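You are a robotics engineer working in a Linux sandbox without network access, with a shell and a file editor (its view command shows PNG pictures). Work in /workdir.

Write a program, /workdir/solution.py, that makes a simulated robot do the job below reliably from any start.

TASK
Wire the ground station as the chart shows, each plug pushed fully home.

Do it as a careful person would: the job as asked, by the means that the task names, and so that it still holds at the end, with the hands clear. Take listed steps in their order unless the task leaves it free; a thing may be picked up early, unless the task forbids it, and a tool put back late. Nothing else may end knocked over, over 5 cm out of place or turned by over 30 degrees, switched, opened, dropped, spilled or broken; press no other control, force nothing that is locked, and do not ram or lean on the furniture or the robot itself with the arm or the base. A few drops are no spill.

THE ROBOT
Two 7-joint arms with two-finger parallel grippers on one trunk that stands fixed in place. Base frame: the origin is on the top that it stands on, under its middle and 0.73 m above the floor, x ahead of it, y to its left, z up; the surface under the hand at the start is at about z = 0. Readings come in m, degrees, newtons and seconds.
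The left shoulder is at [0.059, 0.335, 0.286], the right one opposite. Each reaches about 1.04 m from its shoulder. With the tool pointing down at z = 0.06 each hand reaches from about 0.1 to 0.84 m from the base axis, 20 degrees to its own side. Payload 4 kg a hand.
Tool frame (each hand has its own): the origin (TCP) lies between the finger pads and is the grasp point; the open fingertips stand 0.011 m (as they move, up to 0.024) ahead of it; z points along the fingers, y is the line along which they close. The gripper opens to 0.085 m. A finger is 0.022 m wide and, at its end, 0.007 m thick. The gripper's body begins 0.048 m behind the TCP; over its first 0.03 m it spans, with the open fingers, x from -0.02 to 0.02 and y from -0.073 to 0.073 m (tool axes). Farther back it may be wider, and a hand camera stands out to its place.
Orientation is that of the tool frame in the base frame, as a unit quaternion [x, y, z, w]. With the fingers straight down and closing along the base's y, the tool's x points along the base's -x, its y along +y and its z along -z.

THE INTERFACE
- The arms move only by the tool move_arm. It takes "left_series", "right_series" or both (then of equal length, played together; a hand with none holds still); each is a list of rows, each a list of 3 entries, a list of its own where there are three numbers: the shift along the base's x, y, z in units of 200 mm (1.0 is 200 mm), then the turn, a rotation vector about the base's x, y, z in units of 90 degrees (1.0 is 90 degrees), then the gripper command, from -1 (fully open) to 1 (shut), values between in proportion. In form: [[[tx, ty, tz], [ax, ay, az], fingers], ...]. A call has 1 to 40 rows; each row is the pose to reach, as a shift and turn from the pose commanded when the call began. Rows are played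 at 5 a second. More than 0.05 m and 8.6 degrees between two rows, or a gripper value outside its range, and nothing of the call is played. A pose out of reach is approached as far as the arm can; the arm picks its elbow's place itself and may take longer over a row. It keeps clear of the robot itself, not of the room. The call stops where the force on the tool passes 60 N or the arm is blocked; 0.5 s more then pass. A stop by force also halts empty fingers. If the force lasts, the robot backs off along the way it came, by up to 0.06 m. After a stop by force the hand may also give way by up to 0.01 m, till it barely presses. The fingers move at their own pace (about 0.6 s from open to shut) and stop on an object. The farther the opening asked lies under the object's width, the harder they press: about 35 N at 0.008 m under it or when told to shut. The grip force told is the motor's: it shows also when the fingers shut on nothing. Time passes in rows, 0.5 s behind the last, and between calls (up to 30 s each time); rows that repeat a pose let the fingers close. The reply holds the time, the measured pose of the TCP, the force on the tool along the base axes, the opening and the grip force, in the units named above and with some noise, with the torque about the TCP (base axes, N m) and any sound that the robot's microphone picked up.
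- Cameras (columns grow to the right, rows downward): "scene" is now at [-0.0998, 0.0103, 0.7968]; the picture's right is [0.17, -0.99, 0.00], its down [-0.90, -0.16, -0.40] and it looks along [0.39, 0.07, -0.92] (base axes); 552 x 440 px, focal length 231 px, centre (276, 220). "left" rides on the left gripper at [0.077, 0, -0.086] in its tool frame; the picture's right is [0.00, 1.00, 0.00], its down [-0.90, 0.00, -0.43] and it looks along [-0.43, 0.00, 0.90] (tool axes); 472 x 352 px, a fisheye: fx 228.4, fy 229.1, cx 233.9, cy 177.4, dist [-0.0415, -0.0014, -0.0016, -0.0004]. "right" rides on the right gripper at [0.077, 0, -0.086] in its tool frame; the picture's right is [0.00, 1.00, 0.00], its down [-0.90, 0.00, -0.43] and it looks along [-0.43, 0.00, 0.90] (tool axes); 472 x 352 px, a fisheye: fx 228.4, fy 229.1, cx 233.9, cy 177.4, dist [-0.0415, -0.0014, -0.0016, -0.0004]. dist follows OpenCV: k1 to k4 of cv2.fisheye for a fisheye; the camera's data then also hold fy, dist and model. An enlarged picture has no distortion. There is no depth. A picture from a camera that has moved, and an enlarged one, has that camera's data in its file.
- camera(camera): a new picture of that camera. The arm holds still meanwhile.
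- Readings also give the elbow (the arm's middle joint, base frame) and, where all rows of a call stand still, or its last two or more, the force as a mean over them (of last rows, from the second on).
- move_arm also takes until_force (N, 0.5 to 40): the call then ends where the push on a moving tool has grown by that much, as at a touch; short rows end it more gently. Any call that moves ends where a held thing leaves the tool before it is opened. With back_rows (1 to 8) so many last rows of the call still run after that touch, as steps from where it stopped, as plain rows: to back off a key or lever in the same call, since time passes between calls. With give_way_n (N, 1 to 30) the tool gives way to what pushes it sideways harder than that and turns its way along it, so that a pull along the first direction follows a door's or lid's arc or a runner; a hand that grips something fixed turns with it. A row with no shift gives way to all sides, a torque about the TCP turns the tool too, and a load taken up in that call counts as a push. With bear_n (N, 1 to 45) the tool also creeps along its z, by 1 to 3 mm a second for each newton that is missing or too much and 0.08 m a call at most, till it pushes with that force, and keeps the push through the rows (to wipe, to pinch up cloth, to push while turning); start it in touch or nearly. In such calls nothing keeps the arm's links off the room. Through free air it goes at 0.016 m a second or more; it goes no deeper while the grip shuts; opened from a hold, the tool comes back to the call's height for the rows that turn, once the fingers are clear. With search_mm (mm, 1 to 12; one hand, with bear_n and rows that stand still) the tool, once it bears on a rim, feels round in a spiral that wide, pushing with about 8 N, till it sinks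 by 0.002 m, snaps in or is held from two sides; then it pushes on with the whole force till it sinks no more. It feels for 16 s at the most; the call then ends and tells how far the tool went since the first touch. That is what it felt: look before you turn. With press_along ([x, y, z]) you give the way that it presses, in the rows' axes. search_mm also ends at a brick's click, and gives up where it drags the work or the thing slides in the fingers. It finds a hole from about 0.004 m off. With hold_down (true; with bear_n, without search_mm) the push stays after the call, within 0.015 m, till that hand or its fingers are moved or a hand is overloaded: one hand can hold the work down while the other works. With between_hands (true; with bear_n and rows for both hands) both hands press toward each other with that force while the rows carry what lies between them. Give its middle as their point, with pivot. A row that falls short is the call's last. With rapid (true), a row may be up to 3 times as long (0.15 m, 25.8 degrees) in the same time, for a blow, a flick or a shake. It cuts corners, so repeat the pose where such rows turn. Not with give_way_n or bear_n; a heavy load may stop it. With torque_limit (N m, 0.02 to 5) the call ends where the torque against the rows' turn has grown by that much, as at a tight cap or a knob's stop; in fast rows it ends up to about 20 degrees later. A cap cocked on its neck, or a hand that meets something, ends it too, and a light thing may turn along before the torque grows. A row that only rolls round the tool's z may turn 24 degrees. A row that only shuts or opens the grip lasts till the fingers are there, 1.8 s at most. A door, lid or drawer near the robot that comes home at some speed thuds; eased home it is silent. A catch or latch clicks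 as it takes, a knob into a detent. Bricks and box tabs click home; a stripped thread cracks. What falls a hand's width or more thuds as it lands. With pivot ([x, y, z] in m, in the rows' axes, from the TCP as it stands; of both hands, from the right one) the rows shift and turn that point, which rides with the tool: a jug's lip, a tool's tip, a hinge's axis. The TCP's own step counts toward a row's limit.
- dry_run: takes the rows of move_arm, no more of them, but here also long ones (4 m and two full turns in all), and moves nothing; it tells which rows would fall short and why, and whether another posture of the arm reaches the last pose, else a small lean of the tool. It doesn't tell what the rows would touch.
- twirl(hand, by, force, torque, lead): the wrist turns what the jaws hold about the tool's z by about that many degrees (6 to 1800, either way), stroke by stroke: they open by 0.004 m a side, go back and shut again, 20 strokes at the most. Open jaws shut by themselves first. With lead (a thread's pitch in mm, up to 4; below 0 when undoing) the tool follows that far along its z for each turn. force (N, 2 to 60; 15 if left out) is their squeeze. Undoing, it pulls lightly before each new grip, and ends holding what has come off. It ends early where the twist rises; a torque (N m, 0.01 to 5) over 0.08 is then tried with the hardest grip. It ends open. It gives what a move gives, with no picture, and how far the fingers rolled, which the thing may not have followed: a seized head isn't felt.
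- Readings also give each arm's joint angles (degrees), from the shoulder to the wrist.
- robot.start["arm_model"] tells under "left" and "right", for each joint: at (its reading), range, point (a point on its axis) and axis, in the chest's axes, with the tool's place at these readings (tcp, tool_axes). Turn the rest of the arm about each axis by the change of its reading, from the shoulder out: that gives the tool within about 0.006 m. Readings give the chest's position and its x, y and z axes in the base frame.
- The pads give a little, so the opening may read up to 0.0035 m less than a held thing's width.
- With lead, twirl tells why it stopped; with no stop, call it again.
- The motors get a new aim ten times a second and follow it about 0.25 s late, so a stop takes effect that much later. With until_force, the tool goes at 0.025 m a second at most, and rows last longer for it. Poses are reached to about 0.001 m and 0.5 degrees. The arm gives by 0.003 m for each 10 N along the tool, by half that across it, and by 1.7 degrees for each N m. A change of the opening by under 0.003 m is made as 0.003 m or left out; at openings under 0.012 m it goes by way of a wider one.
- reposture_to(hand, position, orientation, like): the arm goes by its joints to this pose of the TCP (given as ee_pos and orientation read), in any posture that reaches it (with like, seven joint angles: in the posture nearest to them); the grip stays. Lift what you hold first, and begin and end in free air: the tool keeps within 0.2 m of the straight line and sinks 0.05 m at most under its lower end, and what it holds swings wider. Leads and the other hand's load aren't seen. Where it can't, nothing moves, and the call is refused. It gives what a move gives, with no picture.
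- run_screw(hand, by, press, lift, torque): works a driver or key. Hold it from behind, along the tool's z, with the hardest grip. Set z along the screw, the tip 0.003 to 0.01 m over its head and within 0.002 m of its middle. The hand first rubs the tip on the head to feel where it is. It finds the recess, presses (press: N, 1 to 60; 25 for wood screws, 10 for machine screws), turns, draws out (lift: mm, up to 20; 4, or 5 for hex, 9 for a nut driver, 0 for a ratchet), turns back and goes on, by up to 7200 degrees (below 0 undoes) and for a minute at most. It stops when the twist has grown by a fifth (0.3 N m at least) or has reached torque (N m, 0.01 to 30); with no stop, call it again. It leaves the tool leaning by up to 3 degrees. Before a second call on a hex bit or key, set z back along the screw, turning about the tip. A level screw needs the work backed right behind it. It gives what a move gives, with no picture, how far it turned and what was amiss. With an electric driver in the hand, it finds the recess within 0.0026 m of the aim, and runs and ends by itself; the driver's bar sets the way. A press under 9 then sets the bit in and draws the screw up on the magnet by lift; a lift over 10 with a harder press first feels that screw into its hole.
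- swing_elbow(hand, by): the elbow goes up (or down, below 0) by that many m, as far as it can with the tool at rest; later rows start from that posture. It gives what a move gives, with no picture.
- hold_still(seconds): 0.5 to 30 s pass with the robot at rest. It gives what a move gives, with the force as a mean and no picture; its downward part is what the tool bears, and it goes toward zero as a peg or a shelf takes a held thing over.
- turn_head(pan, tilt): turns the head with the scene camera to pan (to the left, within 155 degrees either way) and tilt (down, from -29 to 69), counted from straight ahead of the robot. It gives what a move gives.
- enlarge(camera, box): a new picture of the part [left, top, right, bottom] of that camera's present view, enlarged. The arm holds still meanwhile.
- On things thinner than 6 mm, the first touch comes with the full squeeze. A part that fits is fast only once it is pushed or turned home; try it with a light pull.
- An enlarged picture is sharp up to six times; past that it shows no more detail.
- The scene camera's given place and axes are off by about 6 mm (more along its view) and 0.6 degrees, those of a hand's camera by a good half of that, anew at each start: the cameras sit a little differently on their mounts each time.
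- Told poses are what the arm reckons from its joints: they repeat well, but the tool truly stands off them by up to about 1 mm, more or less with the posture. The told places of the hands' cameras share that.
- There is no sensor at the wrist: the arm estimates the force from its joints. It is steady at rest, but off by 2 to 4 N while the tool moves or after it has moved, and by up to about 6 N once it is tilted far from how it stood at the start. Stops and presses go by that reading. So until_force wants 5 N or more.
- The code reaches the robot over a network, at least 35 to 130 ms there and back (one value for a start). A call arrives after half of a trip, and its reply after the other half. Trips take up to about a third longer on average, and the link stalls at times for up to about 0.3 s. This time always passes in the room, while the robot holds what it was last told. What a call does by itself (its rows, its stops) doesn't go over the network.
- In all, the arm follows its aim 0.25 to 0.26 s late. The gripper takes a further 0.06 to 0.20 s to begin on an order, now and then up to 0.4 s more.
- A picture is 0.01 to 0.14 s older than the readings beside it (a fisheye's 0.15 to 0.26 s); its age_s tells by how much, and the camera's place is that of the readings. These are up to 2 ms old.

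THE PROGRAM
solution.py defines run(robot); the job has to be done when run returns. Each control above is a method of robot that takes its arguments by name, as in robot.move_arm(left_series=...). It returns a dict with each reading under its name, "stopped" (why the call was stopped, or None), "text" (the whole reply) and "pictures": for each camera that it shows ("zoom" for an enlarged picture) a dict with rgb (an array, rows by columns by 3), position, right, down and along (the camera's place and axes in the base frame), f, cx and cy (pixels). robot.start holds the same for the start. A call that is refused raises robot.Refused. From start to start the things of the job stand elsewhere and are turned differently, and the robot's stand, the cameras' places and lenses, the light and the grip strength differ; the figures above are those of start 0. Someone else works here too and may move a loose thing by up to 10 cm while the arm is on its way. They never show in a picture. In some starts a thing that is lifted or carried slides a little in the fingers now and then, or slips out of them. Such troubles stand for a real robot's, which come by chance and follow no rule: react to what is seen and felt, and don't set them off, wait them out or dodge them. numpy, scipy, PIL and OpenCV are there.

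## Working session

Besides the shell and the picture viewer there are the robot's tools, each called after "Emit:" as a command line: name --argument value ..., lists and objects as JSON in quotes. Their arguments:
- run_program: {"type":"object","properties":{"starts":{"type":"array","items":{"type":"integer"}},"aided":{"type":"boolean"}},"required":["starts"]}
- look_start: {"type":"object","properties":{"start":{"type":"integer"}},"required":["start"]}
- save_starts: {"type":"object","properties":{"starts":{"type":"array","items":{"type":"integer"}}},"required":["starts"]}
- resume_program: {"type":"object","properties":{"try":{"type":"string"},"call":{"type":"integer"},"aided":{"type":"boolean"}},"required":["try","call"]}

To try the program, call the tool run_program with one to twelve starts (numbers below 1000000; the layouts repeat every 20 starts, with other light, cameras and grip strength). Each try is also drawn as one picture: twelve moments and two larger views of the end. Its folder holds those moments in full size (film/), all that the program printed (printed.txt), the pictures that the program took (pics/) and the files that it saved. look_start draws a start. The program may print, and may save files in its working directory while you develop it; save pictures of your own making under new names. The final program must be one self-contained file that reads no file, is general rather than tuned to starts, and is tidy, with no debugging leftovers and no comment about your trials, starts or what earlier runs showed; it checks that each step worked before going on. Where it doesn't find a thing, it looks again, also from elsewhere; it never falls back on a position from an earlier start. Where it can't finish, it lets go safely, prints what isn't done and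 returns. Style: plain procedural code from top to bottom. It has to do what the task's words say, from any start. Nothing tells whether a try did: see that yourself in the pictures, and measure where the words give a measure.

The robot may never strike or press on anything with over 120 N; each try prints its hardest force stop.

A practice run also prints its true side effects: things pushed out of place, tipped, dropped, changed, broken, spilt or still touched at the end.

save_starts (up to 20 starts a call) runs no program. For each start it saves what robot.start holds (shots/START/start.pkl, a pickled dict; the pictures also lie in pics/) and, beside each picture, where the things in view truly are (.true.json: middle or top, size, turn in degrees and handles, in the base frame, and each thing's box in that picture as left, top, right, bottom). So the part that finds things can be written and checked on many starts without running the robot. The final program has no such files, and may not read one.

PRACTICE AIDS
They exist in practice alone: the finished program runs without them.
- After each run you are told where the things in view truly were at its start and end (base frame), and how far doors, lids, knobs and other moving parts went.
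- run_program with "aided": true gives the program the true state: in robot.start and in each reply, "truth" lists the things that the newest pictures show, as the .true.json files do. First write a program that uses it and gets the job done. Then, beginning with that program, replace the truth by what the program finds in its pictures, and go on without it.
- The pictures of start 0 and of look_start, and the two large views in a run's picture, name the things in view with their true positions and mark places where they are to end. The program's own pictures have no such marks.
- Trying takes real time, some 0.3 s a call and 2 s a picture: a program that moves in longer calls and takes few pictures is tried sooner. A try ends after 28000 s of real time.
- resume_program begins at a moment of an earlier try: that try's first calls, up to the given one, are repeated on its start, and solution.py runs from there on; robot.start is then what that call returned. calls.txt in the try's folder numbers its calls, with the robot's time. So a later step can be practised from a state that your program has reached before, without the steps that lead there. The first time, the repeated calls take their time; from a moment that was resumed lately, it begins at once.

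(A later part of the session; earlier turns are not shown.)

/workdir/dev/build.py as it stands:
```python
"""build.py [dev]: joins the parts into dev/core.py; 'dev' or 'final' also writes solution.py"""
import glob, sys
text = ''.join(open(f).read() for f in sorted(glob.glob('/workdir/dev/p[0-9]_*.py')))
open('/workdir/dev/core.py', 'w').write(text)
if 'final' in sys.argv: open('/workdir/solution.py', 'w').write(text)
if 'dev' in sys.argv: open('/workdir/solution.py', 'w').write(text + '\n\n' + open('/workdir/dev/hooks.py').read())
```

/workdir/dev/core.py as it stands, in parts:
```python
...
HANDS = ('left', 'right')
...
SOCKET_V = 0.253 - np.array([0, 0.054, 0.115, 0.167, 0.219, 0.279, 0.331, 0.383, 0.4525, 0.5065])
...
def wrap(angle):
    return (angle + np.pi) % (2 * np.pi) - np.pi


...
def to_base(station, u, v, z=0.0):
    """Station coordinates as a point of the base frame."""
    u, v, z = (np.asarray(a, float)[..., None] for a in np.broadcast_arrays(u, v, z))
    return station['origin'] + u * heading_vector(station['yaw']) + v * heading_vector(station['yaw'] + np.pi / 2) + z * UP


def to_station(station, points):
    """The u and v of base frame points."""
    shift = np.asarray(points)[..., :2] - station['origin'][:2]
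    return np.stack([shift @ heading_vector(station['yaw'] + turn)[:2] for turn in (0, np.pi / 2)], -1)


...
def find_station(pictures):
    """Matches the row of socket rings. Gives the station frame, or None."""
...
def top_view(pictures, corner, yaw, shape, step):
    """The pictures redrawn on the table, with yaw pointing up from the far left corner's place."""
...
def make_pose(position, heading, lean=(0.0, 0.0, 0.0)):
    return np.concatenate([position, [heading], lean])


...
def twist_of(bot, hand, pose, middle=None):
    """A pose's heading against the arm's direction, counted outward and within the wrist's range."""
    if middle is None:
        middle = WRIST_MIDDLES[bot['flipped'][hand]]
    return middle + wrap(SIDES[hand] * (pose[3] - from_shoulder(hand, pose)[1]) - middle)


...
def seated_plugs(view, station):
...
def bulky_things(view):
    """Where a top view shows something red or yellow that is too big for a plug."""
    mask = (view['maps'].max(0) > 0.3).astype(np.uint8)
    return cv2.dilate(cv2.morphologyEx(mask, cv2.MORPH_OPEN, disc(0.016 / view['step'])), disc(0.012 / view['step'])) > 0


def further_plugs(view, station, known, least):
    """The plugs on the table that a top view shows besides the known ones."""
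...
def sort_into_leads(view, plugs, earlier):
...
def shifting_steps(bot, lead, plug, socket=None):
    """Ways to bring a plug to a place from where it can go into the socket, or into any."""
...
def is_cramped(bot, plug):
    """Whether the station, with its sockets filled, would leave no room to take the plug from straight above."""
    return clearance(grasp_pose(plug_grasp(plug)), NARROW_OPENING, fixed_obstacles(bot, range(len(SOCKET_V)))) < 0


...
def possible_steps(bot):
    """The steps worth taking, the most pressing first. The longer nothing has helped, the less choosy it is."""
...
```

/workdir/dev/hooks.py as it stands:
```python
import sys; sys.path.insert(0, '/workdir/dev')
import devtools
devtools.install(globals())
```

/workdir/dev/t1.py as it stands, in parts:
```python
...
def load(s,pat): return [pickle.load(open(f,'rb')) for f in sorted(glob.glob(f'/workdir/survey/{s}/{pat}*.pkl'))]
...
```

```bash
cd /workdir && cat > dev/t8.py <<'EOF'
"""offline planner check on the survey pictures or on stored looks"""
import sys, glob, pickle, time; sys.path.insert(0,'/workdir/dev')
from core import *
import t1
def make_bot(pics, st, leads=None, flipped=None, home=()):
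    view = top_view(pics, to_base(st, 0.1, 0.44, 0.004), st['yaw'], (520, 940), 0.001)
    if leads is None:
        plugs = seated_plugs(view, st); plugs += further_plugs(view, st, plugs, 0.45)
        leads = sort_into_leads(view, plugs, [])
    bot = {'station': st, 'stations': {h: st for h in HANDS}, 'leads': leads, 'view': view, 'home': set(home), 'failed': [], 'missed': [], 'idle': 0,
           'bulky': view['points'][::8, ::8][bulky_things(view)[::8, ::8]], 'pairs': [(0,6),(1,2),(3,7),(4,8),(5,9)], 'flipped': dict.fromkeys(HANDS, False)}
    for h in HANDS:
        poses = [make_pose(to_base(st, -0.04, v), st['yaw']) for v in SOCKET_V]
        bot['flipped'][h] = min(twist_of(bot, h, p, 0.0) for p in poses) < 0
    return bot
def tag(bot, p):
    uv = to_station(bot['station'], p['centre'])
    return 'RY'[p['colour']] + ('S%d' % p['socket'] if p['socket'] is not None else '(%d,%d,%d;%.2f)' % (*(uv * 1000), np.degrees(wrap(p['heading'] - bot['station']['yaw'])), p['score']))
def show(bot, s):
    G = s['grasp']
    return '%s %s t%.1f o%.0f L%.0f %s%d gc%.2f -> %s c%.2f' % (tag(bot, s['plug']), G['hand'][0], G['tips'] * 1000, G['opening'] * 1000, np.degrees(np.linalg.norm(G['lean'])), G['part'], round(G['along'] * 1000), G['cost'],
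            s['socket'] if s['socket'] is not None else (to_station(bot['station'], s['target'][:3]) * 1000).round(), s['cost'])
if __name__ == '__main__':
    if sys.argv[1] == 'survey':
        for s in map(int, sys.argv[2:]):
            pics = t1.load(s, 'table'); bot = make_bot(pics, find_station(pics))
            t = time.time(); first = next(possible_steps(bot))
            print(s, len(bot['leads']), show(bot, first), '%.1fs' % (time.time() - t), flush=True)
            for lead in bot['leads']:
                for p in lead:
                    if p['score'] and is_cramped(bot, p):
                        st = shifting_steps(bot, lead, p)
                        print('    cramped', show(bot, st[0]) if st else tag(bot, p) + ' NONE', flush=True)
    else:
        for f in sys.argv[1:]:
            d = pickle.load(open(f, 'rb')); bot = make_bot(d['pictures'], d['station'], d['leads'], home=d['home'])
            t = time.time()
            for k, s in zip(range(6), possible_steps(bot)): print(f[-12:-9], show(bot, s), '%.1fs' % (time.time() - t), flush=True)
EOF
cd /workdir && python dev/build.py dev && (python dev/t8.py survey 0 1 2 3 4 5 6 7 8 9 > tmp/o1.txt 2>&1 & python dev/t8.py survey 10 11 12 13 14 15 16 17 18 19 > tmp/o2.txt 2>&1; wait); cat tmp/o1.txt tmp/o2.txt; ls runs/016_start24/*look.pkl
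```

```text
0 5 R(-71,-150,-83;0.83) r t1.8 o21 L0 body-6 gc0.00 -> 7 c0.80 0.1s
    cramped R(-71,-150,-83;0.83) r t1.8 o21 L0 body-6 gc0.00 -> [-152. -145.] c1.06
1 5 R(-66,94,93;0.82) l t1.8 o21 L0 body-6 gc0.00 -> 0 c0.61 0.1s
    cramped R(-66,94,93;0.82) l t1.8 o21 L0 body-6 gc0.00 -> [-106.   49.] c1.04
    cramped R(-39,-346,-86;0.74) r t1.8 o21 L0 body-6 gc0.30 -> [-100. -280.] c0.89
2 5 R(-24,87,86;0.83) l t7.5 o21 L25 body-6 gc0.72 -> [-114.   82.] c1.93 0.3s
    cramped R(-24,87,86;0.83) l t7.5 o21 L25 body-6 gc0.72 -> [-114.   82.] c1.93
    cramped R(-45,-349,-93;0.75) r t1.8 o21 L0 body-6 gc0.30 -> [-105. -263.] c1.10
    cramped Y(-30,-169,-83;0.78) r t3.7 o14 L13 cord-71 gc1.79 -> [-106.  -59.] c2.40
    cramped Y(-25,304,86;0.79) r t7.5 o21 L25 body-6 gc1.65 -> [-155.  218.] c2.91
3 5 R(-38,-132,-90;0.82) r t4.0 o17 L13 body-6 gc0.77 -> 7 c1.41 0.1s
    cramped R(-38,-132,-90;0.82) r t4.5 o21 L13 body-6 gc0.47 -> [-104. -127.] c1.35
    cramped R(-30,303,89;0.81) l t6.0 o21 L19 body-6 gc0.60 -> [-98. 257.] c1.14
4 5 Y(-29,297,77;0.76) r t6.0 o21 L19 body-6 gc1.50 -> [-98. 271.] c2.23 0.2s
    cramped Y(-29,297,77;0.76) r t6.0 o21 L19 body-6 gc1.50 -> [-98. 271.] c2.23
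5 5 R(-43,-155,-80;0.85) r t4.0 o17 L13 body-6 gc0.77 -> 7 c1.60 0.1s
    cramped R(-43,-155,-80;0.85) r t4.0 o17 L13 body-6 gc0.67 -> [-110. -150.] c1.39
    cramped Y(-23,-312,-76;0.82) r t7.5 o21 L25 body-6 gc0.72 -> [ -95. -227.] c1.51
6 5 R(-67,-207,-80;0.88) l t4.5 o17 L0 body-6 gc0.30 -> 6 c1.07 0.1s
    cramped R(-67,-207,-80;0.88) l t4.5 o17 L0 body-6 gc0.37 -> [ -89. -162.] c0.69
    cramped Y(-39,130,90;0.79) l t4.5 o21 L13 body-6 gc0.47 -> [-105.  185.] c1.57
    cramped Y(-42,-317,-89;0.84) r t4.5 o21 L13 body-6 gc0.47 -> [ -88. -291.] c1.00
7 5 R(-22,137,78;0.82) l t7.5 o21 L25 body-6 gc0.72 -> [-113.   92.] c1.35 0.3s
    cramped R(-53,242,93;0.82) r t4.5 o21 L13 body-6 gc1.09 -> [-98. 216.] c1.48
    cramped R(-30,-191,-83;0.81) r t7.5 o21 L25 body-6 gc0.72 -> [-161. -146.] c1.61
    cramped R(-22,137,78;0.82) l t7.5 o21 L25 body-6 gc0.72 -> [-113.   92.] c1.35
    cramped R(-47,-298,-88;0.78) l t4.5 o21 L13 body-6 gc1.19 -> [-113. -252.] c1.69
8 5 R(-42,-174,-85;0.77) r t7.5 o21 L25 body-6 gc0.72 -> [ -93. -169.] c1.39 0.3s
    cramped R(-42,-174,-85;0.77) r t7.5 o21 L25 body-6 gc0.72 -> [ -93. -169.] c1.39
9 5 Y(-21,-301,-75;0.86) r t7.5 o21 L25 body-6 gc0.72 -> [-113. -276.] c1.33 0.3s
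    cramped R(-28,278,89;0.79) l t6.0 o21 L19 body-6 gc0.60 -> [-116.  232.] c1.28
    cramped R(-36,-168,-92;0.84) r t6.0 o21 L19 body-6 gc0.60 -> [-104. -203.] c1.60
    cramped Y(-21,-301,-75;0.86) r t7.5 o21 L25 body-6 gc0.72 -> [-113. -276.] c1.33
10 5 R(-29,251,88;0.83) r t6.0 o21 L19 body-6 gc1.13 -> [-117.  205.] c1.75 0.2s
    cramped R(-30,-188,-89;0.80) l t6.0 o21 L19 body-6 gc0.90 -> [-118. -183.] c1.77
    cramped R(-29,251,88;0.83) r t6.0 o21 L19 body-6 gc1.13 -> [-117.  205.] c1.75
    cramped R(-45,134,86;0.82) l t7.5 o21 L25 body-6 gc0.72 -> [-135.   89.] c1.38
11 5 R(-33,201,83;0.77) l t6.0 o21 L19 body-6 gc0.60 -> [-122.  135.] c1.38 0.3s
    cramped R(-33,201,83;0.77) l t6.0 o21 L19 body-6 gc0.60 -> [-122.  135.] c1.38
12 5 Y(-62,288,93;0.74) l t4.5 o21 L0 body-6 gc0.10 -> 4 c1.33 0.1s
    cramped Y(-41,-145,-86;0.73) l t4.5 o21 L13 body-6 gc0.77 -> [-107. -240.] c2.09
    cramped Y(-62,288,93;0.74) l t4.5 o21 L0 body-6 gc0.10 -> [-122.  162.] c1.44
13 5 R(-31,-149,-85;0.80) r t7.5 o21 L25 body-6 gc0.72 -> [-102. -144.] c1.92 0.3s
    cramped R(-57,294,92;0.84) l t3.0 o12 L0 pin26 gc1.00 -> [-98. 280.] c1.40
    cramped R(-31,-149,-85;0.80) r t7.5 o21 L25 body-6 gc0.72 -> [-102. -144.] c1.92
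14 5 R(-20,-310,-87;0.72) l t7.5 o21 L25 body-6 gc1.47 -> [ -90. -164.] c2.91 0.2s
    cramped R(-27,126,90;0.81) l t7.6 o21 L25 body-6 gc0.72 -> [-97. 101.] c1.66
    cramped R(-20,-310,-87;0.72) l t7.5 o21 L25 body-6 gc1.47 -> [ -90. -164.] c2.91
15 5 R(-32,296,96;0.80) l t6.0 o21 L19 body-6 gc0.60 -> [-140.  191.] c1.59 0.2s
    cramped R(-35,-145,-89;0.83) r t6.0 o21 L19 body-6 gc0.60 -> [-103. -140.] c1.74
    cramped R(-32,296,96;0.80) l t6.0 o21 L19 body-6 gc0.60 -> [-140.  191.] c1.59
    cramped Y(-35,156,84;0.70) l t6.0 o21 L19 body-6 gc0.60 -> [-104.   90.] c1.22
16 5 R(-21,192,76;0.81) l t7.5 o21 L25 body-6 gc0.89 -> [-112.  147.] c1.52 0.3s
    cramped R(-27,98,85;0.83) l t7.7 o17 L30 body-6 gc2.44 -> [-119.   93.] c3.24
    cramped R(-53,-336,-92;0.73) r t1.8 o21 L0 body-6 gc0.30 -> [ -93. -290.] c0.72
    cramped R(-21,192,76;0.81) l t7.5 o21 L25 body-6 gc0.89 -> [-112.  147.] c1.52
    cramped Y(-72,-145,-101;0.67) r t1.8 o21 L0 body-6 gc0.00 -> [ -91. -180.] c0.81
    cramped Y(-54,287,91;0.77) r t4.5 o21 L13 body-6 gc1.26 -> [-99. 261.] c1.65
17 5 R(-49,141,91;0.82) l t2.9 o21 L7 body-6 gc0.35 -> 3 c0.97 0.1s
    cramped R(-49,141,91;0.82) l t2.9 o21 L7 body-6 gc0.35 -> [-112.   96.] c0.85
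    cramped R(-32,-300,-88;0.81) l t6.0 o21 L19 body-6 gc1.41 -> [ -80. -294.] c2.34
18 5 R(-48,-263,-93;0.81) r t4.0 o17 L13 body-6 gc0.77 -> 7 c1.39 0.1s
    cramped R(-48,-263,-93;0.81) r t4.5 o21 L13 body-6 gc0.47 -> [ -94. -238.] c1.04
    cramped R(-25,173,90;0.77) l t7.6 o21 L25 body-6 gc0.72 -> [-116.  127.] c1.80
19 5 R(-67,221,93;0.79) l t1.8 o21 L0 body-6 gc0.00 -> 5 c0.77 0.1s
    cramped R(-24,106,81;0.82) l t6.7 o17 L25 body-6 gc0.92 -> [-115.  101.] c1.66
    cramped R(-53,-213,-86;0.79) l t2.9 o21 L7 body-6 gc0.69 -> [-136. -167.] c1.31
    cramped R(-67,221,93;0.79) l t1.8 o21 L0 body-6 gc0.00 -> [-107.  195.] c0.38
    cramped Y(-38,309,87;0.74) r t4.5 o21 L13 body-6 gc1.52 -> [-124.  203.] c2.41
    cramped Y(-31,-124,-81;0.75) r t7.5 o21 L25 body-6 gc0.72 -> [-102.  -99.] c1.51
runs/016_start24/043_look.pkl
runs/016_start24/058_look.pkl
runs/016_start24/080_look.pkl
runs/016_start24/097_look.pkl
runs/016_start24/115_look.pkl
runs/016_start24/133_look.pkl
runs/016_start24/151_look.pkl
runs/016_start24/167_look.pkl
runs/016_start24/184_look.pkl
runs/016_start24/201_look.pkl
runs/016_start24/211_look.pkl
runs/016_start24/217_look.pkl
runs/016_start24/227_look.pkl
runs/016_start24/237_look.pkl
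runs/016_start24/247_look.pkl
runs/016_start24/257_look.pkl
runs/016_start24/267_look.pkl
runs/016_start24/277_look.pkl
runs/016_start24/287_look.pkl
runs/016_start24/297_look.pkl
runs/016_start24/307_look.pkl
runs/016_start24/317_look.pkl
runs/016_start24/327_look.pkl
runs/016_start24/337_look.pkl
runs/016_start24/347_look.pkl
runs/016_start24/357_look.pkl
runs/016_start24/367_look.pkl
```

Emit:
run_program --starts '[102,104,105,107,109,110,113,114,116,117,118,119]'

```text
start 102: the program ran to its end; ended at 520 s after 318 calls; force stops 0; side effects: none; picture: runs/017_start102/film.png
truly, at the start (base frame, m): power lead middle [0.308, -0.128, 0.003]; power plug middle [0.258, 0.088, 0.006], turned -72.0 degrees; power plug middle [0.359, -0.343, 0.006], turned -64.0 degrees; video lead middle [0.392, 0.106, 0.003]; video plug middle [0.447, 0.317, 0.006], turned -116.0 degrees; video plug middle [0.337, -0.104, 0.006], turned -97.0 degrees; power lead middle [0.328, -0.044, 0.003]; power plug middle [0.343, 0.177, 0.006], turned 28.0 degrees; power plug middle [0.31, -0.264, 0.006], turned -95.0 degrees; video lead middle [0.411, 0.056, 0.004]; video plug middle [0.356, 0.271, 0.006], turned -18.0 degrees; video plug middle [0.441, -0.165, 0.006], turned -85.0 degrees; power lead middle [0.435, -0.124, 0.003]; power plug middle [0.447, 0.097, 0.006], turned -80.0 degrees; power plug middle [0.426, -0.344, 0.006], turned -78.0 degrees; wiring chart middle [0.648, 0.031, 0.133], turned -87.0 degrees
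truly, at the end (base frame, m): power lead middle [0.355, -0.018, 0.02]; power plug middle [0.46, 0.095, 0.042], turned -119.0 degrees; power plug middle [0.46, -0.121, 0.042], turned 177.0 degrees; video lead middle [0.409, -0.044, 0.031]; video plug middle [0.462, 0.043, 0.042], turned -121.0 degrees; video plug middle [0.462, -0.19, 0.042], turned 90.0 degrees; power lead middle [0.399, 0.097, 0.026]; power plug middle [0.46, 0.262, 0.042], turned 32.0 degrees; power plug middle [0.46, -0.069, 0.042], turned 112.0 degrees; video lead middle [0.405, 0.106, 0.023]; video plug middle [0.462, 0.208, 0.042], turned 57.0 degrees; video plug middle [0.461, 0.147, 0.042], turned 82.0 degrees; power lead middle [0.36, -0.132, 0.018]; power plug middle [0.46, -0.017, 0.042], turned 29.0 degrees; power plug middle [0.46, -0.245, 0.042], turned -99.0 degrees; scrap tray middle [0.388, -0.46, 0.012], turned -90.0 degrees
All leads are wired as the chart shows, and every plug is home.

start 104: the program ran to its end; ended at 470 s after 279 calls; force stops 0; side effects: none; picture: runs/017_start104/film.png
truly, at the start (base frame, m): power lead middle [0.316, -0.093, 0.004]; power plug middle [0.244, 0.115, 0.006], turned -102.0 degrees; power plug middle [0.38, -0.305, 0.006], turned -151.0 degrees; video lead middle [0.394, 0.086, 0.005]; video plug middle [0.444, 0.304, 0.006], turned -31.0 degrees; video plug middle [0.34, -0.131, 0.008], turned -161.0 degrees; power lead middle [0.314, -0.105, 0.003]; power plug middle [0.361, 0.108, 0.008], turned -9.0 degrees; power plug middle [0.285, -0.319, 0.006], turned -164.0 degrees; video lead middle [0.362, -0.007, 0.003]; video plug middle [0.367, 0.215, 0.006], turned -90.0 degrees; video plug middle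 [0.371, -0.228, 0.006], turned -176.0 degrees; power lead middle [0.358, 0.006, 0.003]; power plug middle [0.317, 0.223, 0.006], turned 125.0 degrees; power plug middle [0.401, -0.212, 0.006], turned 101.0 degrees; wiring chart middle [0.647, 0.005, 0.133], turned -90.0 degrees
truly, at the end (base frame, m): power lead middle [0.372, -0.041, 0.025]; power plug middle [0.46, 0.095, 0.043], turned 179.0 degrees; power plug middle [0.46, -0.121, 0.042], turned -80.0 degrees; video lead middle [0.409, -0.057, 0.016]; video plug middle [0.462, 0.043, 0.042], turned 56.0 degrees; video plug middle [0.463, -0.191, 0.042], turned -90.0 degrees; power lead middle [0.388, 0.094, 0.025]; power plug middle [0.46, 0.262, 0.042], turned 54.0 degrees; video lead middle [0.385, 0.115, 0.023]; video plug middle [0.462, 0.208, 0.042], turned -29.0 degrees; video plug middle [0.462, 0.147, 0.042], turned 82.0 degrees; power lead middle [0.387, -0.089, 0.024]; power plug middle [0.46, -0.017, 0.042], turned 65.0 degrees; power plug middle [0.46, -0.245, 0.042], turned -131.0 degrees; scrap tray middle [0.388, -0.46, 0.012], turned -90.0 degrees
All leads are wired as the chart shows, and every plug is home.

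start 105: the program ran to its end; ended at 1142 s after 787 calls; force stops 0; side effects: none; picture: runs/017_start105/film.png
truly, at the start (base frame, m): power lead middle [0.245, 0.224, 0.003]; power plug middle [0.404, 0.378, 0.006], turned -115.0 degrees; power plug middle [0.086, 0.07, 0.006], turned -97.0 degrees; video lead middle [0.362, 0.147, 0.003]; video plug middle [0.469, 0.342, 0.006], turned -112.0 degrees; video plug middle [0.242, -0.041, 0.006], turned -127.0 degrees; power lead middle [0.365, 0.279, 0.003]; power plug middle [0.514, 0.443, 0.006], turned -79.0 degrees; power plug middle [0.217, 0.115, 0.006], turned -70.0 degrees; video lead middle [0.368, 0.218, 0.004]; video plug middle [0.518, 0.372, 0.006], turned -61.0 degrees; video plug middle [0.215, 0.066, 0.006], turned -170.0 degrees; power lead middle [0.471, 0.265, 0.003]; power plug middle [0.598, 0.447, 0.006], turned 52.0 degrees; power plug middle [0.34, 0.087, 0.006], turned 47.0 degrees; wiring chart middle [0.634, 0.064, 0.133], turned -134.0 degrees
truly, at the end (base frame, m): power lead middle [0.245, 0.224, 0.003]; power plug middle [0.404, 0.378, 0.006], turned 37.0 degrees; power plug middle [0.086, 0.07, 0.006], turned 32.0 degrees; video lead middle [0.347, 0.189, 0.01]; video plug middle [0.482, 0.347, 0.006], turned -22.0 degrees; video plug middle [0.333, 0.033, 0.042], turned 116.0 degrees; power lead middle [0.363, 0.281, 0.003]; power plug middle [0.514, 0.443, 0.006], turned -39.0 degrees; power plug middle [0.217, 0.115, 0.006], turned -67.0 degrees; video lead middle [0.336, 0.2, 0.004]; video plug middle [0.504, 0.345, 0.006], turned -133.0 degrees; video plug middle [0.187, 0.039, 0.006], turned -8.0 degrees; power lead middle [0.38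, 0.232, 0.02]; power plug middle [0.534, 0.237, 0.041], turned -33.0 degrees; power plug middle [0.381, 0.084, 0.042], turned 35.0 degrees; scrap tray middle [0.09, -0.105, 0.012], turned -135.0 degrees
Not done: the power lead between sockets 1 and 7 from the left.
Not done: the video lead between sockets 2 and 3 from the left.
Not done: the video lead between sockets 5 and 9 from the left.
Not done: the power lead between sockets 6 and 10 from the left.

start 107: the program ran to its end; ended at 785 s after 450 calls; force stops 0; side effects: none; picture: runs/017_start107/film.png
truly, at the start (base frame, m): power lead middle [0.216, 0.065, 0.003]; power plug middle [0.213, 0.286, 0.006], turned -75.0 degrees; power plug middle [0.22, -0.157, 0.006], turned 42.0 degrees; video lead middle [0.238, -0.019, 0.003]; video plug middle [0.225, 0.204, 0.006], turned 87.0 degrees; video plug middle [0.253, -0.242, 0.006], turned 77.0 degrees; power lead middle [0.428, -0.073, 0.003]; power plug middle [0.449, 0.147, 0.006], turned 8.0 degrees; power plug middle [0.424, -0.294, 0.006], turned -57.0 degrees; video lead middle [0.325, 0.061, 0.003]; video plug middle [0.277, 0.28, 0.006], turned -71.0 degrees; video plug middle [0.373, -0.157, 0.006], turned -66.0 degrees; power lead middle [0.422, 0.033, 0.004]; power plug middle [0.418, 0.253, 0.006], turned -70.0 degrees; power plug middle [0.442, -0.185, 0.006], turned -77.0 degrees; wiring chart middle [0.646, 0.02, 0.133], turned -90.0 degrees
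truly, at the end (base frame, m): power lead middle [0.356, -0.018, 0.021]; power plug middle [0.46, 0.095, 0.042], turned 145.0 degrees; power plug middle [0.46, -0.121, 0.042], turned 78.0 degrees; video lead middle [0.347, 0.164, 0.022]; video plug middle [0.462, 0.208, 0.042], turned -8.0 degrees; video plug middle [0.462, 0.147, 0.042], turned -179.0 degrees; power lead middle [0.377, -0.108, 0.019]; power plug middle [0.46, -0.017, 0.042], turned 90.0 degrees; power plug middle [0.46, -0.245, 0.042], turned 121.0 degrees; video lead middle [0.359, -0.077, 0.019]; video plug middle [0.462, 0.043, 0.042], turned 117.0 degrees; video plug middle [0.463, -0.191, 0.042], turned 111.0 degrees; power lead middle [0.393, 0.096, 0.026]; power plug middle [0.46, 0.262, 0.042], turned -90.0 degrees; power plug middle [0.46, -0.068, 0.042], turned -91.0 degrees; scrap tray middle [0.388, -0.46, 0.012], turned -90.0 degrees
All leads are wired as the chart shows, and every plug is home.

start 109: the program ran to its end; ended at 488 s after 347 calls; force stops 0; side effects: none; picture: runs/017_start109/film.png
truly, at the start (base frame, m): power lead middle [0.28, 0.306, 0.003]; power plug middle [0.441, 0.458, 0.006], turned -115.0 degrees; power plug middle [0.12, 0.154, 0.006], turned -97.0 degrees; video lead middle [0.335, 0.125, 0.003]; video plug middle [0.45, 0.316, 0.006], turned -113.0 degrees; video plug middle [0.219, -0.067, 0.006], turned -114.0 degrees; power lead middle [0.343, 0.247, 0.003]; power plug middle [0.506, 0.396, 0.006], turned -139.0 degrees; power plug middle [0.181, 0.096, 0.006], turned -109.0 degrees; video lead middle [0.403, 0.284, 0.003]; video plug middle [0.542, 0.458, 0.006], turned 175.0 degrees; video plug middle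 [0.263, 0.11, 0.006], turned -132.0 degrees; power lead middle [0.462, 0.192, 0.003]; power plug middle [0.621, 0.345, 0.006], turned -101.0 degrees; power plug middle [0.303, 0.038, 0.006], turned -98.0 degrees; wiring chart middle [0.598, 0.033, 0.133], turned -134.0 degrees
truly, at the end (base frame, m): power lead middle [0.345, 0.196, 0.02]; power plug middle [0.499, 0.201, 0.042], turned -31.0 degrees; power plug middle [0.346, 0.049, 0.042], turned 129.0 degrees; video lead middle [0.31, 0.155, 0.018]; video plug middle [0.463, 0.163, 0.042], turned -87.0 degrees; video plug middle [0.298, -0.003, 0.042], turned 141.0 degrees; power lead middle [0.316, 0.124, 0.029]; power plug middle [0.42, 0.122, 0.042], turned -127.0 degrees; power plug middle [0.258, -0.039, 0.042], turned 169.0 degrees; video lead middle [0.458, 0.27, 0.024]; video plug middle [0.58, 0.279, 0.042], turned -5.0 degrees; video plug middle [0.537, 0.236, 0.042], turned 163.0 degrees; power lead middle [0.448, 0.253, 0.023]; power plug middle [0.617, 0.319, 0.042], turned 86.0 degrees; power plug middle [0.383, 0.085, 0.042], turned -12.0 degrees; scrap tray middle [0.055, -0.14, 0.012], turned -135.0 degrees
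All leads are wired as the chart shows, and every plug is home.

start 110: the program ran to its end; ended at 433 s after 275 calls; force stops 0; side effects: none; picture: runs/017_start110/film.png
truly, at the start (base frame, m): power lead middle [0.323, -0.093, 0.003]; power plug middle [0.304, 0.127, 0.006], turned -64.0 degrees; power plug middle [0.343, -0.313, 0.006], turned -46.0 degrees; video lead middle [0.281, -0.027, 0.003]; video plug middle [0.279, 0.196, 0.006], turned -83.0 degrees; video plug middle [0.282, -0.251, 0.006], turned -78.0 degrees; power lead middle [0.412, -0.077, 0.003]; power plug middle [0.427, 0.144, 0.006], turned -73.0 degrees; power plug middle [0.397, -0.298, 0.006], turned -55.0 degrees; video lead middle [0.377, 0.103, 0.003]; video plug middle [0.402, 0.325, 0.006], turned -90.0 degrees; video plug middle [0.352, -0.119, 0.006], turned -84.0 degrees; power lead middle [0.442, 0.04, 0.003]; power plug middle [0.442, 0.261, 0.006], turned -69.0 degrees; power plug middle [0.441, -0.182, 0.006], turned -51.0 degrees; scrap tray middle [0.388, -0.46, 0.012], turned -90.0 degrees
truly, at the end (base frame, m): power lead middle [0.356, -0.019, 0.02]; power plug middle [0.46, 0.095, 0.042], turned -14.0 degrees; power plug middle [0.46, -0.121, 0.042], turned -20.0 degrees; video lead middle [0.345, 0.174, 0.021]; video plug middle [0.462, 0.208, 0.042], turned 42.0 degrees; video plug middle [0.462, 0.147, 0.042], turned 62.0 degrees; power lead middle [0.388, 0.096, 0.022]; power plug middle [0.46, 0.262, 0.042], turned 12.0 degrees; power plug middle [0.46, -0.069, 0.042], turned 87.0 degrees; video lead middle [0.36, -0.067, 0.019]; video plug middle [0.462, 0.043, 0.042], turned -60.0 degrees; video plug middle [0.462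, -0.191, 0.042], turned 4.0 degrees; power lead middle [0.357, -0.135, 0.02]; power plug middle [0.46, -0.017, 0.042], turned -75.0 degrees; power plug middle [0.46, -0.245, 0.042], turned 174.0 degrees; scrap tray middle [0.388, -0.46, 0.012], turned -90.0 degrees
All leads are wired as the chart shows, and every plug is home.

start 113: the program ran to its end; ended at 494 s after 306 calls; force stops 0; side effects: none; picture: runs/017_start113/film.png
truly, at the start (base frame, m): power lead middle [0.223, -0.113, 0.003]; power plug middle [0.23, 0.108, 0.006], turned 109.0 degrees; power plug middle [0.216, -0.335, 0.006], turned 94.0 degrees; video lead middle [0.276, 0.059, 0.003]; video plug middle [0.323, 0.277, 0.006], turned -32.0 degrees; video plug middle [0.205, -0.153, 0.006], turned -117.0 degrees; power lead middle [0.429, 0.08, 0.003]; power plug middle [0.415, 0.301, 0.006], turned -57.0 degrees; power plug middle [0.44, -0.141, 0.006], turned -70.0 degrees; video lead middle [0.336, -0.043, 0.003]; video plug middle [0.354, 0.18, 0.006], turned -82.0 degrees; video plug middle [0.317, -0.265, 0.006], turned -82.0 degrees; power lead middle [0.382, -0.033, 0.003]; power plug middle [0.372, 0.187, 0.006], turned 103.0 degrees; power plug middle [0.365, -0.253, 0.006], turned 75.0 degrees; wiring chart middle [0.644, -0.029, 0.133], turned -90.0 degrees
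truly, at the end (base frame, m): power lead middle [0.385, 0.095, 0.027]; power plug middle [0.46, 0.262, 0.042], turned 3.0 degrees; power plug middle [0.46, -0.069, 0.042], turned 130.0 degrees; video lead middle [0.389, 0.113, 0.034]; video plug middle [0.462, 0.208, 0.042], turned 27.0 degrees; video plug middle [0.462, 0.147, 0.042], turned -24.0 degrees; power lead middle [0.357, -0.021, 0.017]; power plug middle [0.46, 0.095, 0.042], turned 11.0 degrees; power plug middle [0.46, -0.121, 0.042], turned -31.0 degrees; video lead middle [0.358, -0.077, 0.021]; video plug middle [0.462, 0.043, 0.042], turned -7.0 degrees; video plug middle [0.463, -0.191, 0.042], turned -121.0 degrees; power lead middle [0.357, -0.134, 0.02]; power plug middle [0.46, -0.017, 0.042], turned -133.0 degrees; power plug middle [0.46, -0.245, 0.042], turned -54.0 degrees; scrap tray middle [0.388, -0.46, 0.012], turned -90.0 degrees
All leads are wired as the chart shows, and every plug is home.

start 114: the program ran to its end; ended at 435 s after 266 calls; force stops 0; side effects: none; picture: runs/017_start114/film.png
truly, at the start (base frame, m): power lead middle [0.232, 0.097, 0.003]; power plug middle [0.24, 0.318, 0.006], turned -71.0 degrees; power plug middle [0.224, -0.125, 0.006], turned -53.0 degrees; video lead middle [0.277, 0.084, 0.003]; video plug middle [0.275, 0.307, 0.006], turned -83.0 degrees; video plug middle [0.28, -0.14, 0.006], turned -77.0 degrees; power lead middle [0.314, 0.005, 0.003]; power plug middle [0.326, 0.226, 0.006], turned -72.0 degrees; power plug middle [0.301, -0.215, 0.006], turned -54.0 degrees; video lead middle [0.362, -0.059, 0.003]; video plug middle [0.359, 0.165, 0.006], turned -83.0 degrees; video plug middle [0.365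, -0.282, 0.006], turned -77.0 degrees; power lead middle [0.447, -0.085, 0.003]; power plug middle [0.444, 0.136, 0.006], turned -68.0 degrees; power plug middle [0.451, -0.306, 0.006], turned -50.0 degrees; wiring chart middle [0.655, 0.058, 0.133], turned -91.0 degrees
truly, at the end (base frame, m): power lead middle [0.356, -0.135, 0.023]; power plug middle [0.46, -0.017, 0.042], turned -7.0 degrees; power plug middle [0.46, -0.245, 0.042], turned 178.0 degrees; video lead middle [0.346, 0.166, 0.021]; video plug middle [0.462, 0.208, 0.042], turned -19.0 degrees; video plug middle [0.462, 0.147, 0.042], turned 164.0 degrees; power lead middle [0.385, 0.096, 0.029]; power plug middle [0.46, 0.262, 0.042], turned 145.0 degrees; power plug middle [0.46, -0.069, 0.042], turned -153.0 degrees; video lead middle [0.359, -0.075, 0.02]; video plug middle [0.462, 0.043, 0.042], turned 173.0 degrees; video plug middle [0.463, -0.191, 0.042], turned 152.0 degrees; power lead middle [0.356, -0.018, 0.018]; power plug middle [0.46, 0.095, 0.042], turned -17.0 degrees; power plug middle [0.46, -0.121, 0.042], turned 169.0 degrees; scrap tray middle [0.388, -0.46, 0.012], turned -90.0 degrees
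All leads are wired as the chart shows, and every plug is home.

start 116: the program ran to its end; ended at 476 s after 293 calls; force stops 0; side effects: none; picture: runs/017_start116/film.png
truly, at the start (base frame, m): power lead middle [0.251, -0.14, 0.003]; power plug middle [0.265, 0.081, 0.006], turned -84.0 degrees; power plug middle [0.233, -0.36, 0.006], turned -72.0 degrees; video lead middle [0.243, -0.065, 0.003]; video plug middle [0.26, 0.158, 0.006], turned -69.0 degrees; video plug middle [0.224, -0.288, 0.006], turned -70.0 degrees; power lead middle [0.391, -0.01, 0.003]; power plug middle [0.45, 0.203, 0.006], turned -109.0 degrees; power plug middle [0.334, -0.223, 0.006], turned 71.0 degrees; video lead middle [0.418, 0.079, 0.004]; video plug middle [0.416, 0.302, 0.006], turned 163.0 degrees; video plug middle [0.399, -0.144, 0.006], turned 77.0 degrees; power lead middle [0.43, -0.113, 0.003]; power plug middle [0.444, 0.108, 0.006], turned -19.0 degrees; power plug middle [0.417, -0.333, 0.006], turned 78.0 degrees; wiring chart middle [0.643, -0.001, 0.133], turned -88.0 degrees
truly, at the end (base frame, m): power lead middle [0.355, -0.017, 0.02]; power plug middle [0.46, 0.095, 0.042], turned 28.0 degrees; power plug middle [0.46, -0.121, 0.042], turned -149.0 degrees; video lead middle [0.346, 0.175, 0.021]; video plug middle [0.462, 0.208, 0.042], turned 51.0 degrees; video plug middle [0.462, 0.147, 0.042], turned 159.0 degrees; power lead middle [0.389, 0.096, 0.021]; power plug middle [0.46, 0.262, 0.042], turned 3.0 degrees; power plug middle [0.46, -0.069, 0.042], turned -132.0 degrees; video lead middle [0.359, -0.078, 0.019]; video plug middle [0.462, 0.043, 0.042], turned 14.0 degrees; video plug middle [0.462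, -0.191, 0.042], turned -142.0 degrees; power lead middle [0.357, -0.135, 0.02]; power plug middle [0.46, -0.017, 0.042], turned -75.0 degrees; power plug middle [0.46, -0.245, 0.042], turned -143.0 degrees; scrap tray middle [0.388, -0.46, 0.012], turned -90.0 degrees
All leads are wired as the chart shows, and every plug is home.

start 117: the program ran to its end; ended at 457 s after 279 calls; force stops 0; side effects: none; picture: runs/017_start117/film.png
truly, at the start (base frame, m): power lead middle [0.228, 0.037, 0.003]; power plug middle [0.228, 0.258, 0.006], turned -1.0 degrees; power plug middle [0.232, -0.184, 0.006], turned -87.0 degrees; video lead middle [0.246, -0.066, 0.003]; video plug middle [0.289, 0.153, 0.006], turned -20.0 degrees; video plug middle [0.208, -0.286, 0.006], turned -96.0 degrees; power lead middle [0.334, -0.059, 0.004]; power plug middle [0.334, 0.162, 0.006], turned -155.0 degrees; power plug middle [0.352, -0.277, 0.006], turned 17.0 degrees; video lead middle [0.308, 0.011, 0.003]; video plug middle [0.32, 0.225, 0.006], turned -89.0 degrees; video plug middle [0.389, -0.188, 0.006], turned -9.0 degrees; power lead middle [0.431, -0.071, 0.003]; power plug middle [0.422, 0.15, 0.006], turned -66.0 degrees; power plug middle [0.44, -0.292, 0.006], turned -49.0 degrees; wiring chart middle [0.641, 0.028, 0.133], turned -89.0 degrees
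truly, at the end (base frame, m): power lead middle [0.357, -0.131, 0.021]; power plug middle [0.46, -0.015, 0.042], turned 86.0 degrees; power plug middle [0.46, -0.245, 0.042], turned 108.0 degrees; video lead middle [0.429, 0.085, 0.045]; video plug middle [0.462, 0.207, 0.042], turned -131.0 degrees; video plug middle [0.462, 0.146, 0.042], turned 76.0 degrees; power lead middle [0.385, 0.095, 0.028]; power plug middle [0.46, 0.262, 0.042], turned -179.0 degrees; power plug middle [0.46, -0.069, 0.042], turned -72.0 degrees; video lead middle [0.358, -0.078, 0.021]; video plug middle [0.462, 0.043, 0.042], turned -15.0 degrees; video plug middle [0.462, -0.191, 0.042], turned 66.0 degrees; power lead middle [0.356, -0.019, 0.018]; power plug middle [0.46, 0.095, 0.042], turned 76.0 degrees; power plug middle [0.46, -0.121, 0.042], turned 49.0 degrees; scrap tray middle [0.388, -0.46, 0.012], turned -90.0 degrees
All leads are wired as the chart shows, and every plug is home.

start 118: the program ran to its end; ended at 435 s after 326 calls; force stops 0; side effects: none; picture: runs/017_start118/film.png
truly, at the start (base frame, m): power lead middle [0.336, 0.342, 0.003]; power plug middle [0.499, 0.493, 0.006], turned -116.0 degrees; power plug middle [0.174, 0.192, 0.006], turned -98.0 degrees; video lead middle [0.372, 0.202, 0.003]; video plug middle [0.515, 0.375, 0.006], turned 41.0 degrees; video plug middle [0.234, 0.027, 0.006], turned 56.0 degrees; power lead middle [0.49, 0.306, 0.003]; power plug middle [0.641, 0.468, 0.006], turned 42.0 degrees; power plug middle [0.335, 0.148, 0.006], turned 12.0 degrees; video lead middle [0.504, 0.263, 0.003]; video plug middle [0.664, 0.418, 0.006], turned -130.0 degrees; video plug middle [0.343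, 0.107, 0.006], turned -124.0 degrees; power lead middle [0.494, 0.16, 0.003]; power plug middle [0.658, 0.308, 0.006], turned -117.0 degrees; power plug middle [0.329, 0.012, 0.006], turned -99.0 degrees; wiring chart middle [0.678, 0.059, 0.133], turned -135.0 degrees
truly, at the end (base frame, m): power lead middle [0.37, 0.147, 0.021]; power plug middle [0.526, 0.157, 0.042], turned -55.0 degrees; power plug middle [0.364, -0.004, 0.042], turned -97.0 degrees; video lead middle [0.574, 0.367, 0.02]; video plug middle [0.686, 0.315, 0.042], turned -55.0 degrees; video plug middle [0.643, 0.272, 0.042], turned -101.0 degrees; power lead middle [0.552, 0.289, 0.028]; power plug middle [0.723, 0.355, 0.042], turned 26.0 degrees; power plug middle [0.489, 0.121, 0.042], turned -69.0 degrees; video lead middle [0.411, 0.188, 0.02]; video plug middle [0.569, 0.198, 0.042], turned -100.0 degrees; video plug middle [0.404, 0.033, 0.042], turned -163.0 degrees; power lead middle [0.452, 0.23, 0.018]; power plug middle [0.605, 0.237, 0.042], turned -71.0 degrees; power plug middle [0.452, 0.084, 0.042], turned 52.0 degrees; scrap tray middle [0.161, -0.105, 0.012], turned -135.0 degrees
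All leads are wired as the chart shows, and every plug is home.

start 119: the program ran to its end; ended at 974 s after 531 calls; force stops 0; side effects: none; picture: runs/017_start119/film.png
truly, at the start (base frame, m): power lead middle [0.234, -0.024, 0.003]; power plug middle [0.222, 0.197, 0.006], turned -66.0 degrees; power plug middle [0.247, -0.245, 0.006], turned -48.0 degrees; video lead middle [0.305, 0.056, 0.003]; video plug middle [0.328, 0.279, 0.006], turned -90.0 degrees; video plug middle [0.282, -0.166, 0.006], turned -84.0 degrees; power lead middle [0.407, -0.099, 0.003]; power plug middle [0.447, 0.116, 0.006], turned -90.0 degrees; power plug middle [0.377, -0.316, 0.006], turned -96.0 degrees; video lead middle [0.428, 0.1, 0.003]; video plug middle [0.432, 0.324, 0.006], turned 75.0 degrees; video plug middle [0.441, -0.121, 0.006], turned -79.0 degrees; power lead middle [0.407, 0.012, 0.004]; power plug middle [0.404, 0.233, 0.006], turned -73.0 degrees; power plug middle [0.418, -0.208, 0.006], turned -73.0 degrees; wiring chart middle [0.643, 0.022, 0.133], turned -87.0 degrees
truly, at the end (base frame, m): power lead middle [0.356, -0.018, 0.02]; power plug middle [0.46, 0.095, 0.042], turned -153.0 degrees; power plug middle [0.46, -0.121, 0.042], turned -43.0 degrees; video lead middle [0.346, 0.175, 0.022]; video plug middle [0.462, 0.208, 0.042], turned 81.0 degrees; video plug middle [0.462, 0.147, 0.042], turned 52.0 degrees; power lead middle [0.387, 0.088, 0.029]; power plug middle [0.46, 0.262, 0.042], turned -83.0 degrees; power plug middle [0.46, -0.069, 0.042], turned 102.0 degrees; video lead middle [0.383, -0.047, 0.026]; video plug middle [0.461, 0.043, 0.042], turned -56.0 degrees; video plug middle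 [0.462, -0.191, 0.042], turned 105.0 degrees; power lead middle [0.358, -0.135, 0.018]; power plug middle [0.46, -0.017, 0.042], turned -76.0 degrees; power plug middle [0.46, -0.245, 0.042], turned 26.0 degrees; scrap tray middle [0.388, -0.46, 0.012], turned -90.0 degrees
All leads are wired as the chart shows, and every plug is home.
```

```bash
cd /workdir && dev/sum.sh 017
```

```text
== 017_start102: 16 steps,  318 520.0 real time 636
45:RlL25~ 58:YrL25~ 71:Yrcord-203~ 84:RrL7>9 100:Rlcord-35~ FAIL 111:Rl~ 124:Rl>5 140:Yl>4 156:Yr>8 172:Rl>0 188:Rr>6 205:Yl>1 222:Yl~ 235:Yr>2 254:Rl>3 271:Rr>7
== 017_start104: 13 steps,  279 470.3 real time 587
45:Rr>9 61:Rl>5 77:YrL25~ 90:Yl>4 106:Ylbody12~ 119:Yr>8 136:Yl>1 153:Yrcord-59~ 166:Yr>2 182:Rl>0 198:Rr>6 215:Rl>3 232:Rr>7
== 017_start105: 30 steps,  787 1142.1 real time 1072
take_ 52:RrL13>7 77:Rl>3 lay_a FAIL 102:Rl>3 131:YrL19~ 156:Yl>8 188:Yl>4 FAIL 210:Yl>4 FAIL 231:Ylcord-35~ FAIL 252:Ylbody-16~ FAIL 273:Ylcord-35~ FAIL 295:Ylbody18~ FAIL 317:Ylpin26~ FAIL 338:Ylbody-16~ FAIL 359:YlL7cord-35~ FAIL 381:Ylbody18~ FAIL 403:Yl~ FAIL 425:YlL13cord-35~ FAIL 447:Ylpin26~ FAIL 469:Ylcord-155~ 497:Ylcord-155~ 526:Yl>4 FAIL 552:Yl>4 FAIL 578:Yl>4 FAIL 604:Yl>4 FAIL 629:Yl>4 FAIL 655:Ylpin26~ (661 slip) 683:Yl>4 FAIL 709:Yl>4 FAIL 735:Ylpin26~ FAIL 762:Ylpin26~ FAIL
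== 017_start107: 21 steps,  450 784.6 real time 849
45:RlL7>0 61:Rrcord-83~ 74:Rr>6 90:RrL7>9 108:RlL25~ 123:Rr>5 (129 pop) search FAIL (143 pop) 157:Rlcord-83~ 170:Rl>5 186:Rl>0 lay_a FAIL 201:Rr>6 218:Rl>0 lay_a FAIL (230 thud) 233:RrL25~ 246:Rl>0 262:Yr>8 278:Yl>4 295:Rl>7 311:Rrbody12~ 324:Rl>3 341:Yl>2 357:Yr>1 404:Rl>6
== 017_start109: 13 steps,  347 487.7 real time 561
take_ 55:YrL25~ 72:RlL25~ 89:RrL19~ 106:Rl>0 127:Rl>6 148:Yl>8 169:Yl>4 190:Rr>9 210:Rl>5 231:Yl>1 252:Yl>2 273:Rl>3 294:Rr>7
== 017_start110: 12 steps,  275 432.7 real time 486
46:RrL19~ 59:RlL7>0 75:Rr>6 91:RlL19~ 104:Rr>9 121:Rl>5 138:Yl>4 154:Yr>8 171:Rr>7 188:Rl>3 205:Yl>1 222:Yr>2 search
== 017_start113: 15 steps,  306 493.8 real time 590
45:RrL25~ 58:RrL13~ 71:Rl>3 87:Rrbody6~ 100:Rr>7 116:Rr>9 132:Rl>5 148:Yl>4 164:Yr>8 181:Rl>0 198:Rr~ 211:RrL19~ 224:Rr>6 241:Yl>1 258:Yr>2
== 017_start114: 12 steps,  266 434.8 real time 501
45:RlL25~ 58:RrL19~ 71:Rl>3 87:Rr>7 103:Yr>8 119:Yl>4 135:Rl>0 151:Rr>6 168:Rr>9 185:Rl>5 202:Yr>2 219:Yr>1
== 017_start116: 14 steps,  293 475.9 real time 515
45:Rr>9 61:RlL30~ FAIL 73:RlL25~ (79 slip) 85:RlL30~ 99:Rl>5 115:Yr>8 131:Yl>4 147:RlL25~ 161:Rl>0 177:Rr>6 194:Yl>1 211:Yr>2 228:Rl>3 245:Rl>7
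== 017_start117: 13 steps,  279 456.9 real time 546
45:RlL7>3 61:RlL30~ 74:Rr>7 90:Rl>0 106:Rrbody18~ 119:Rr>6 135:Yl>4 151:Yr>8 167:Yl>1 184:Ylbody18~ 197:Yr>2 214:Rr>9 231:Rl>5
== 017_start118: 12 steps,  326 435.2 real time 532
take_ 52:RrL13>7 72:RlL25~ 89:Rl>3 110:Yl>4 131:Yl>8 152:Rl>0 173:Rlbody6~ 191:Rl>6 212:Yl>2 233:Yl>1 254:Rl>5 275:Rr>9
== 017_start119: 23 steps,  531 974.4 real time 985
45:Rl>5 61:RlL13~ 74:Rr>9 90:RlL25~ 103:YrL13>8 search lay_a FAIL plugs 133:Yl>4 plugs 153:Yrcord-119~ plugs 169:Ylcord-35~ plugs 185:Ylcord-95~ plugs plugs plugs plugs plugs plugs plugs plugs plugs plugs plugs 235:Ylcord-83~ plugs 253:Ylcord-47~ plugs 270:Ylcord-35~ plugs 287:Ylcord-35~ plugs plugs plugs plugs plugs plugs plugs plugs plugs plugs plugs 337:Ylcord-35~ 350:Yl>8 lay_a FAIL 365:Yr>8 FAIL 383:Yr>8 398:Rr>6 414:Rl>0 430:Yl>1 447:Yr>2 search 468:Rl>7 484:Rr>3
```

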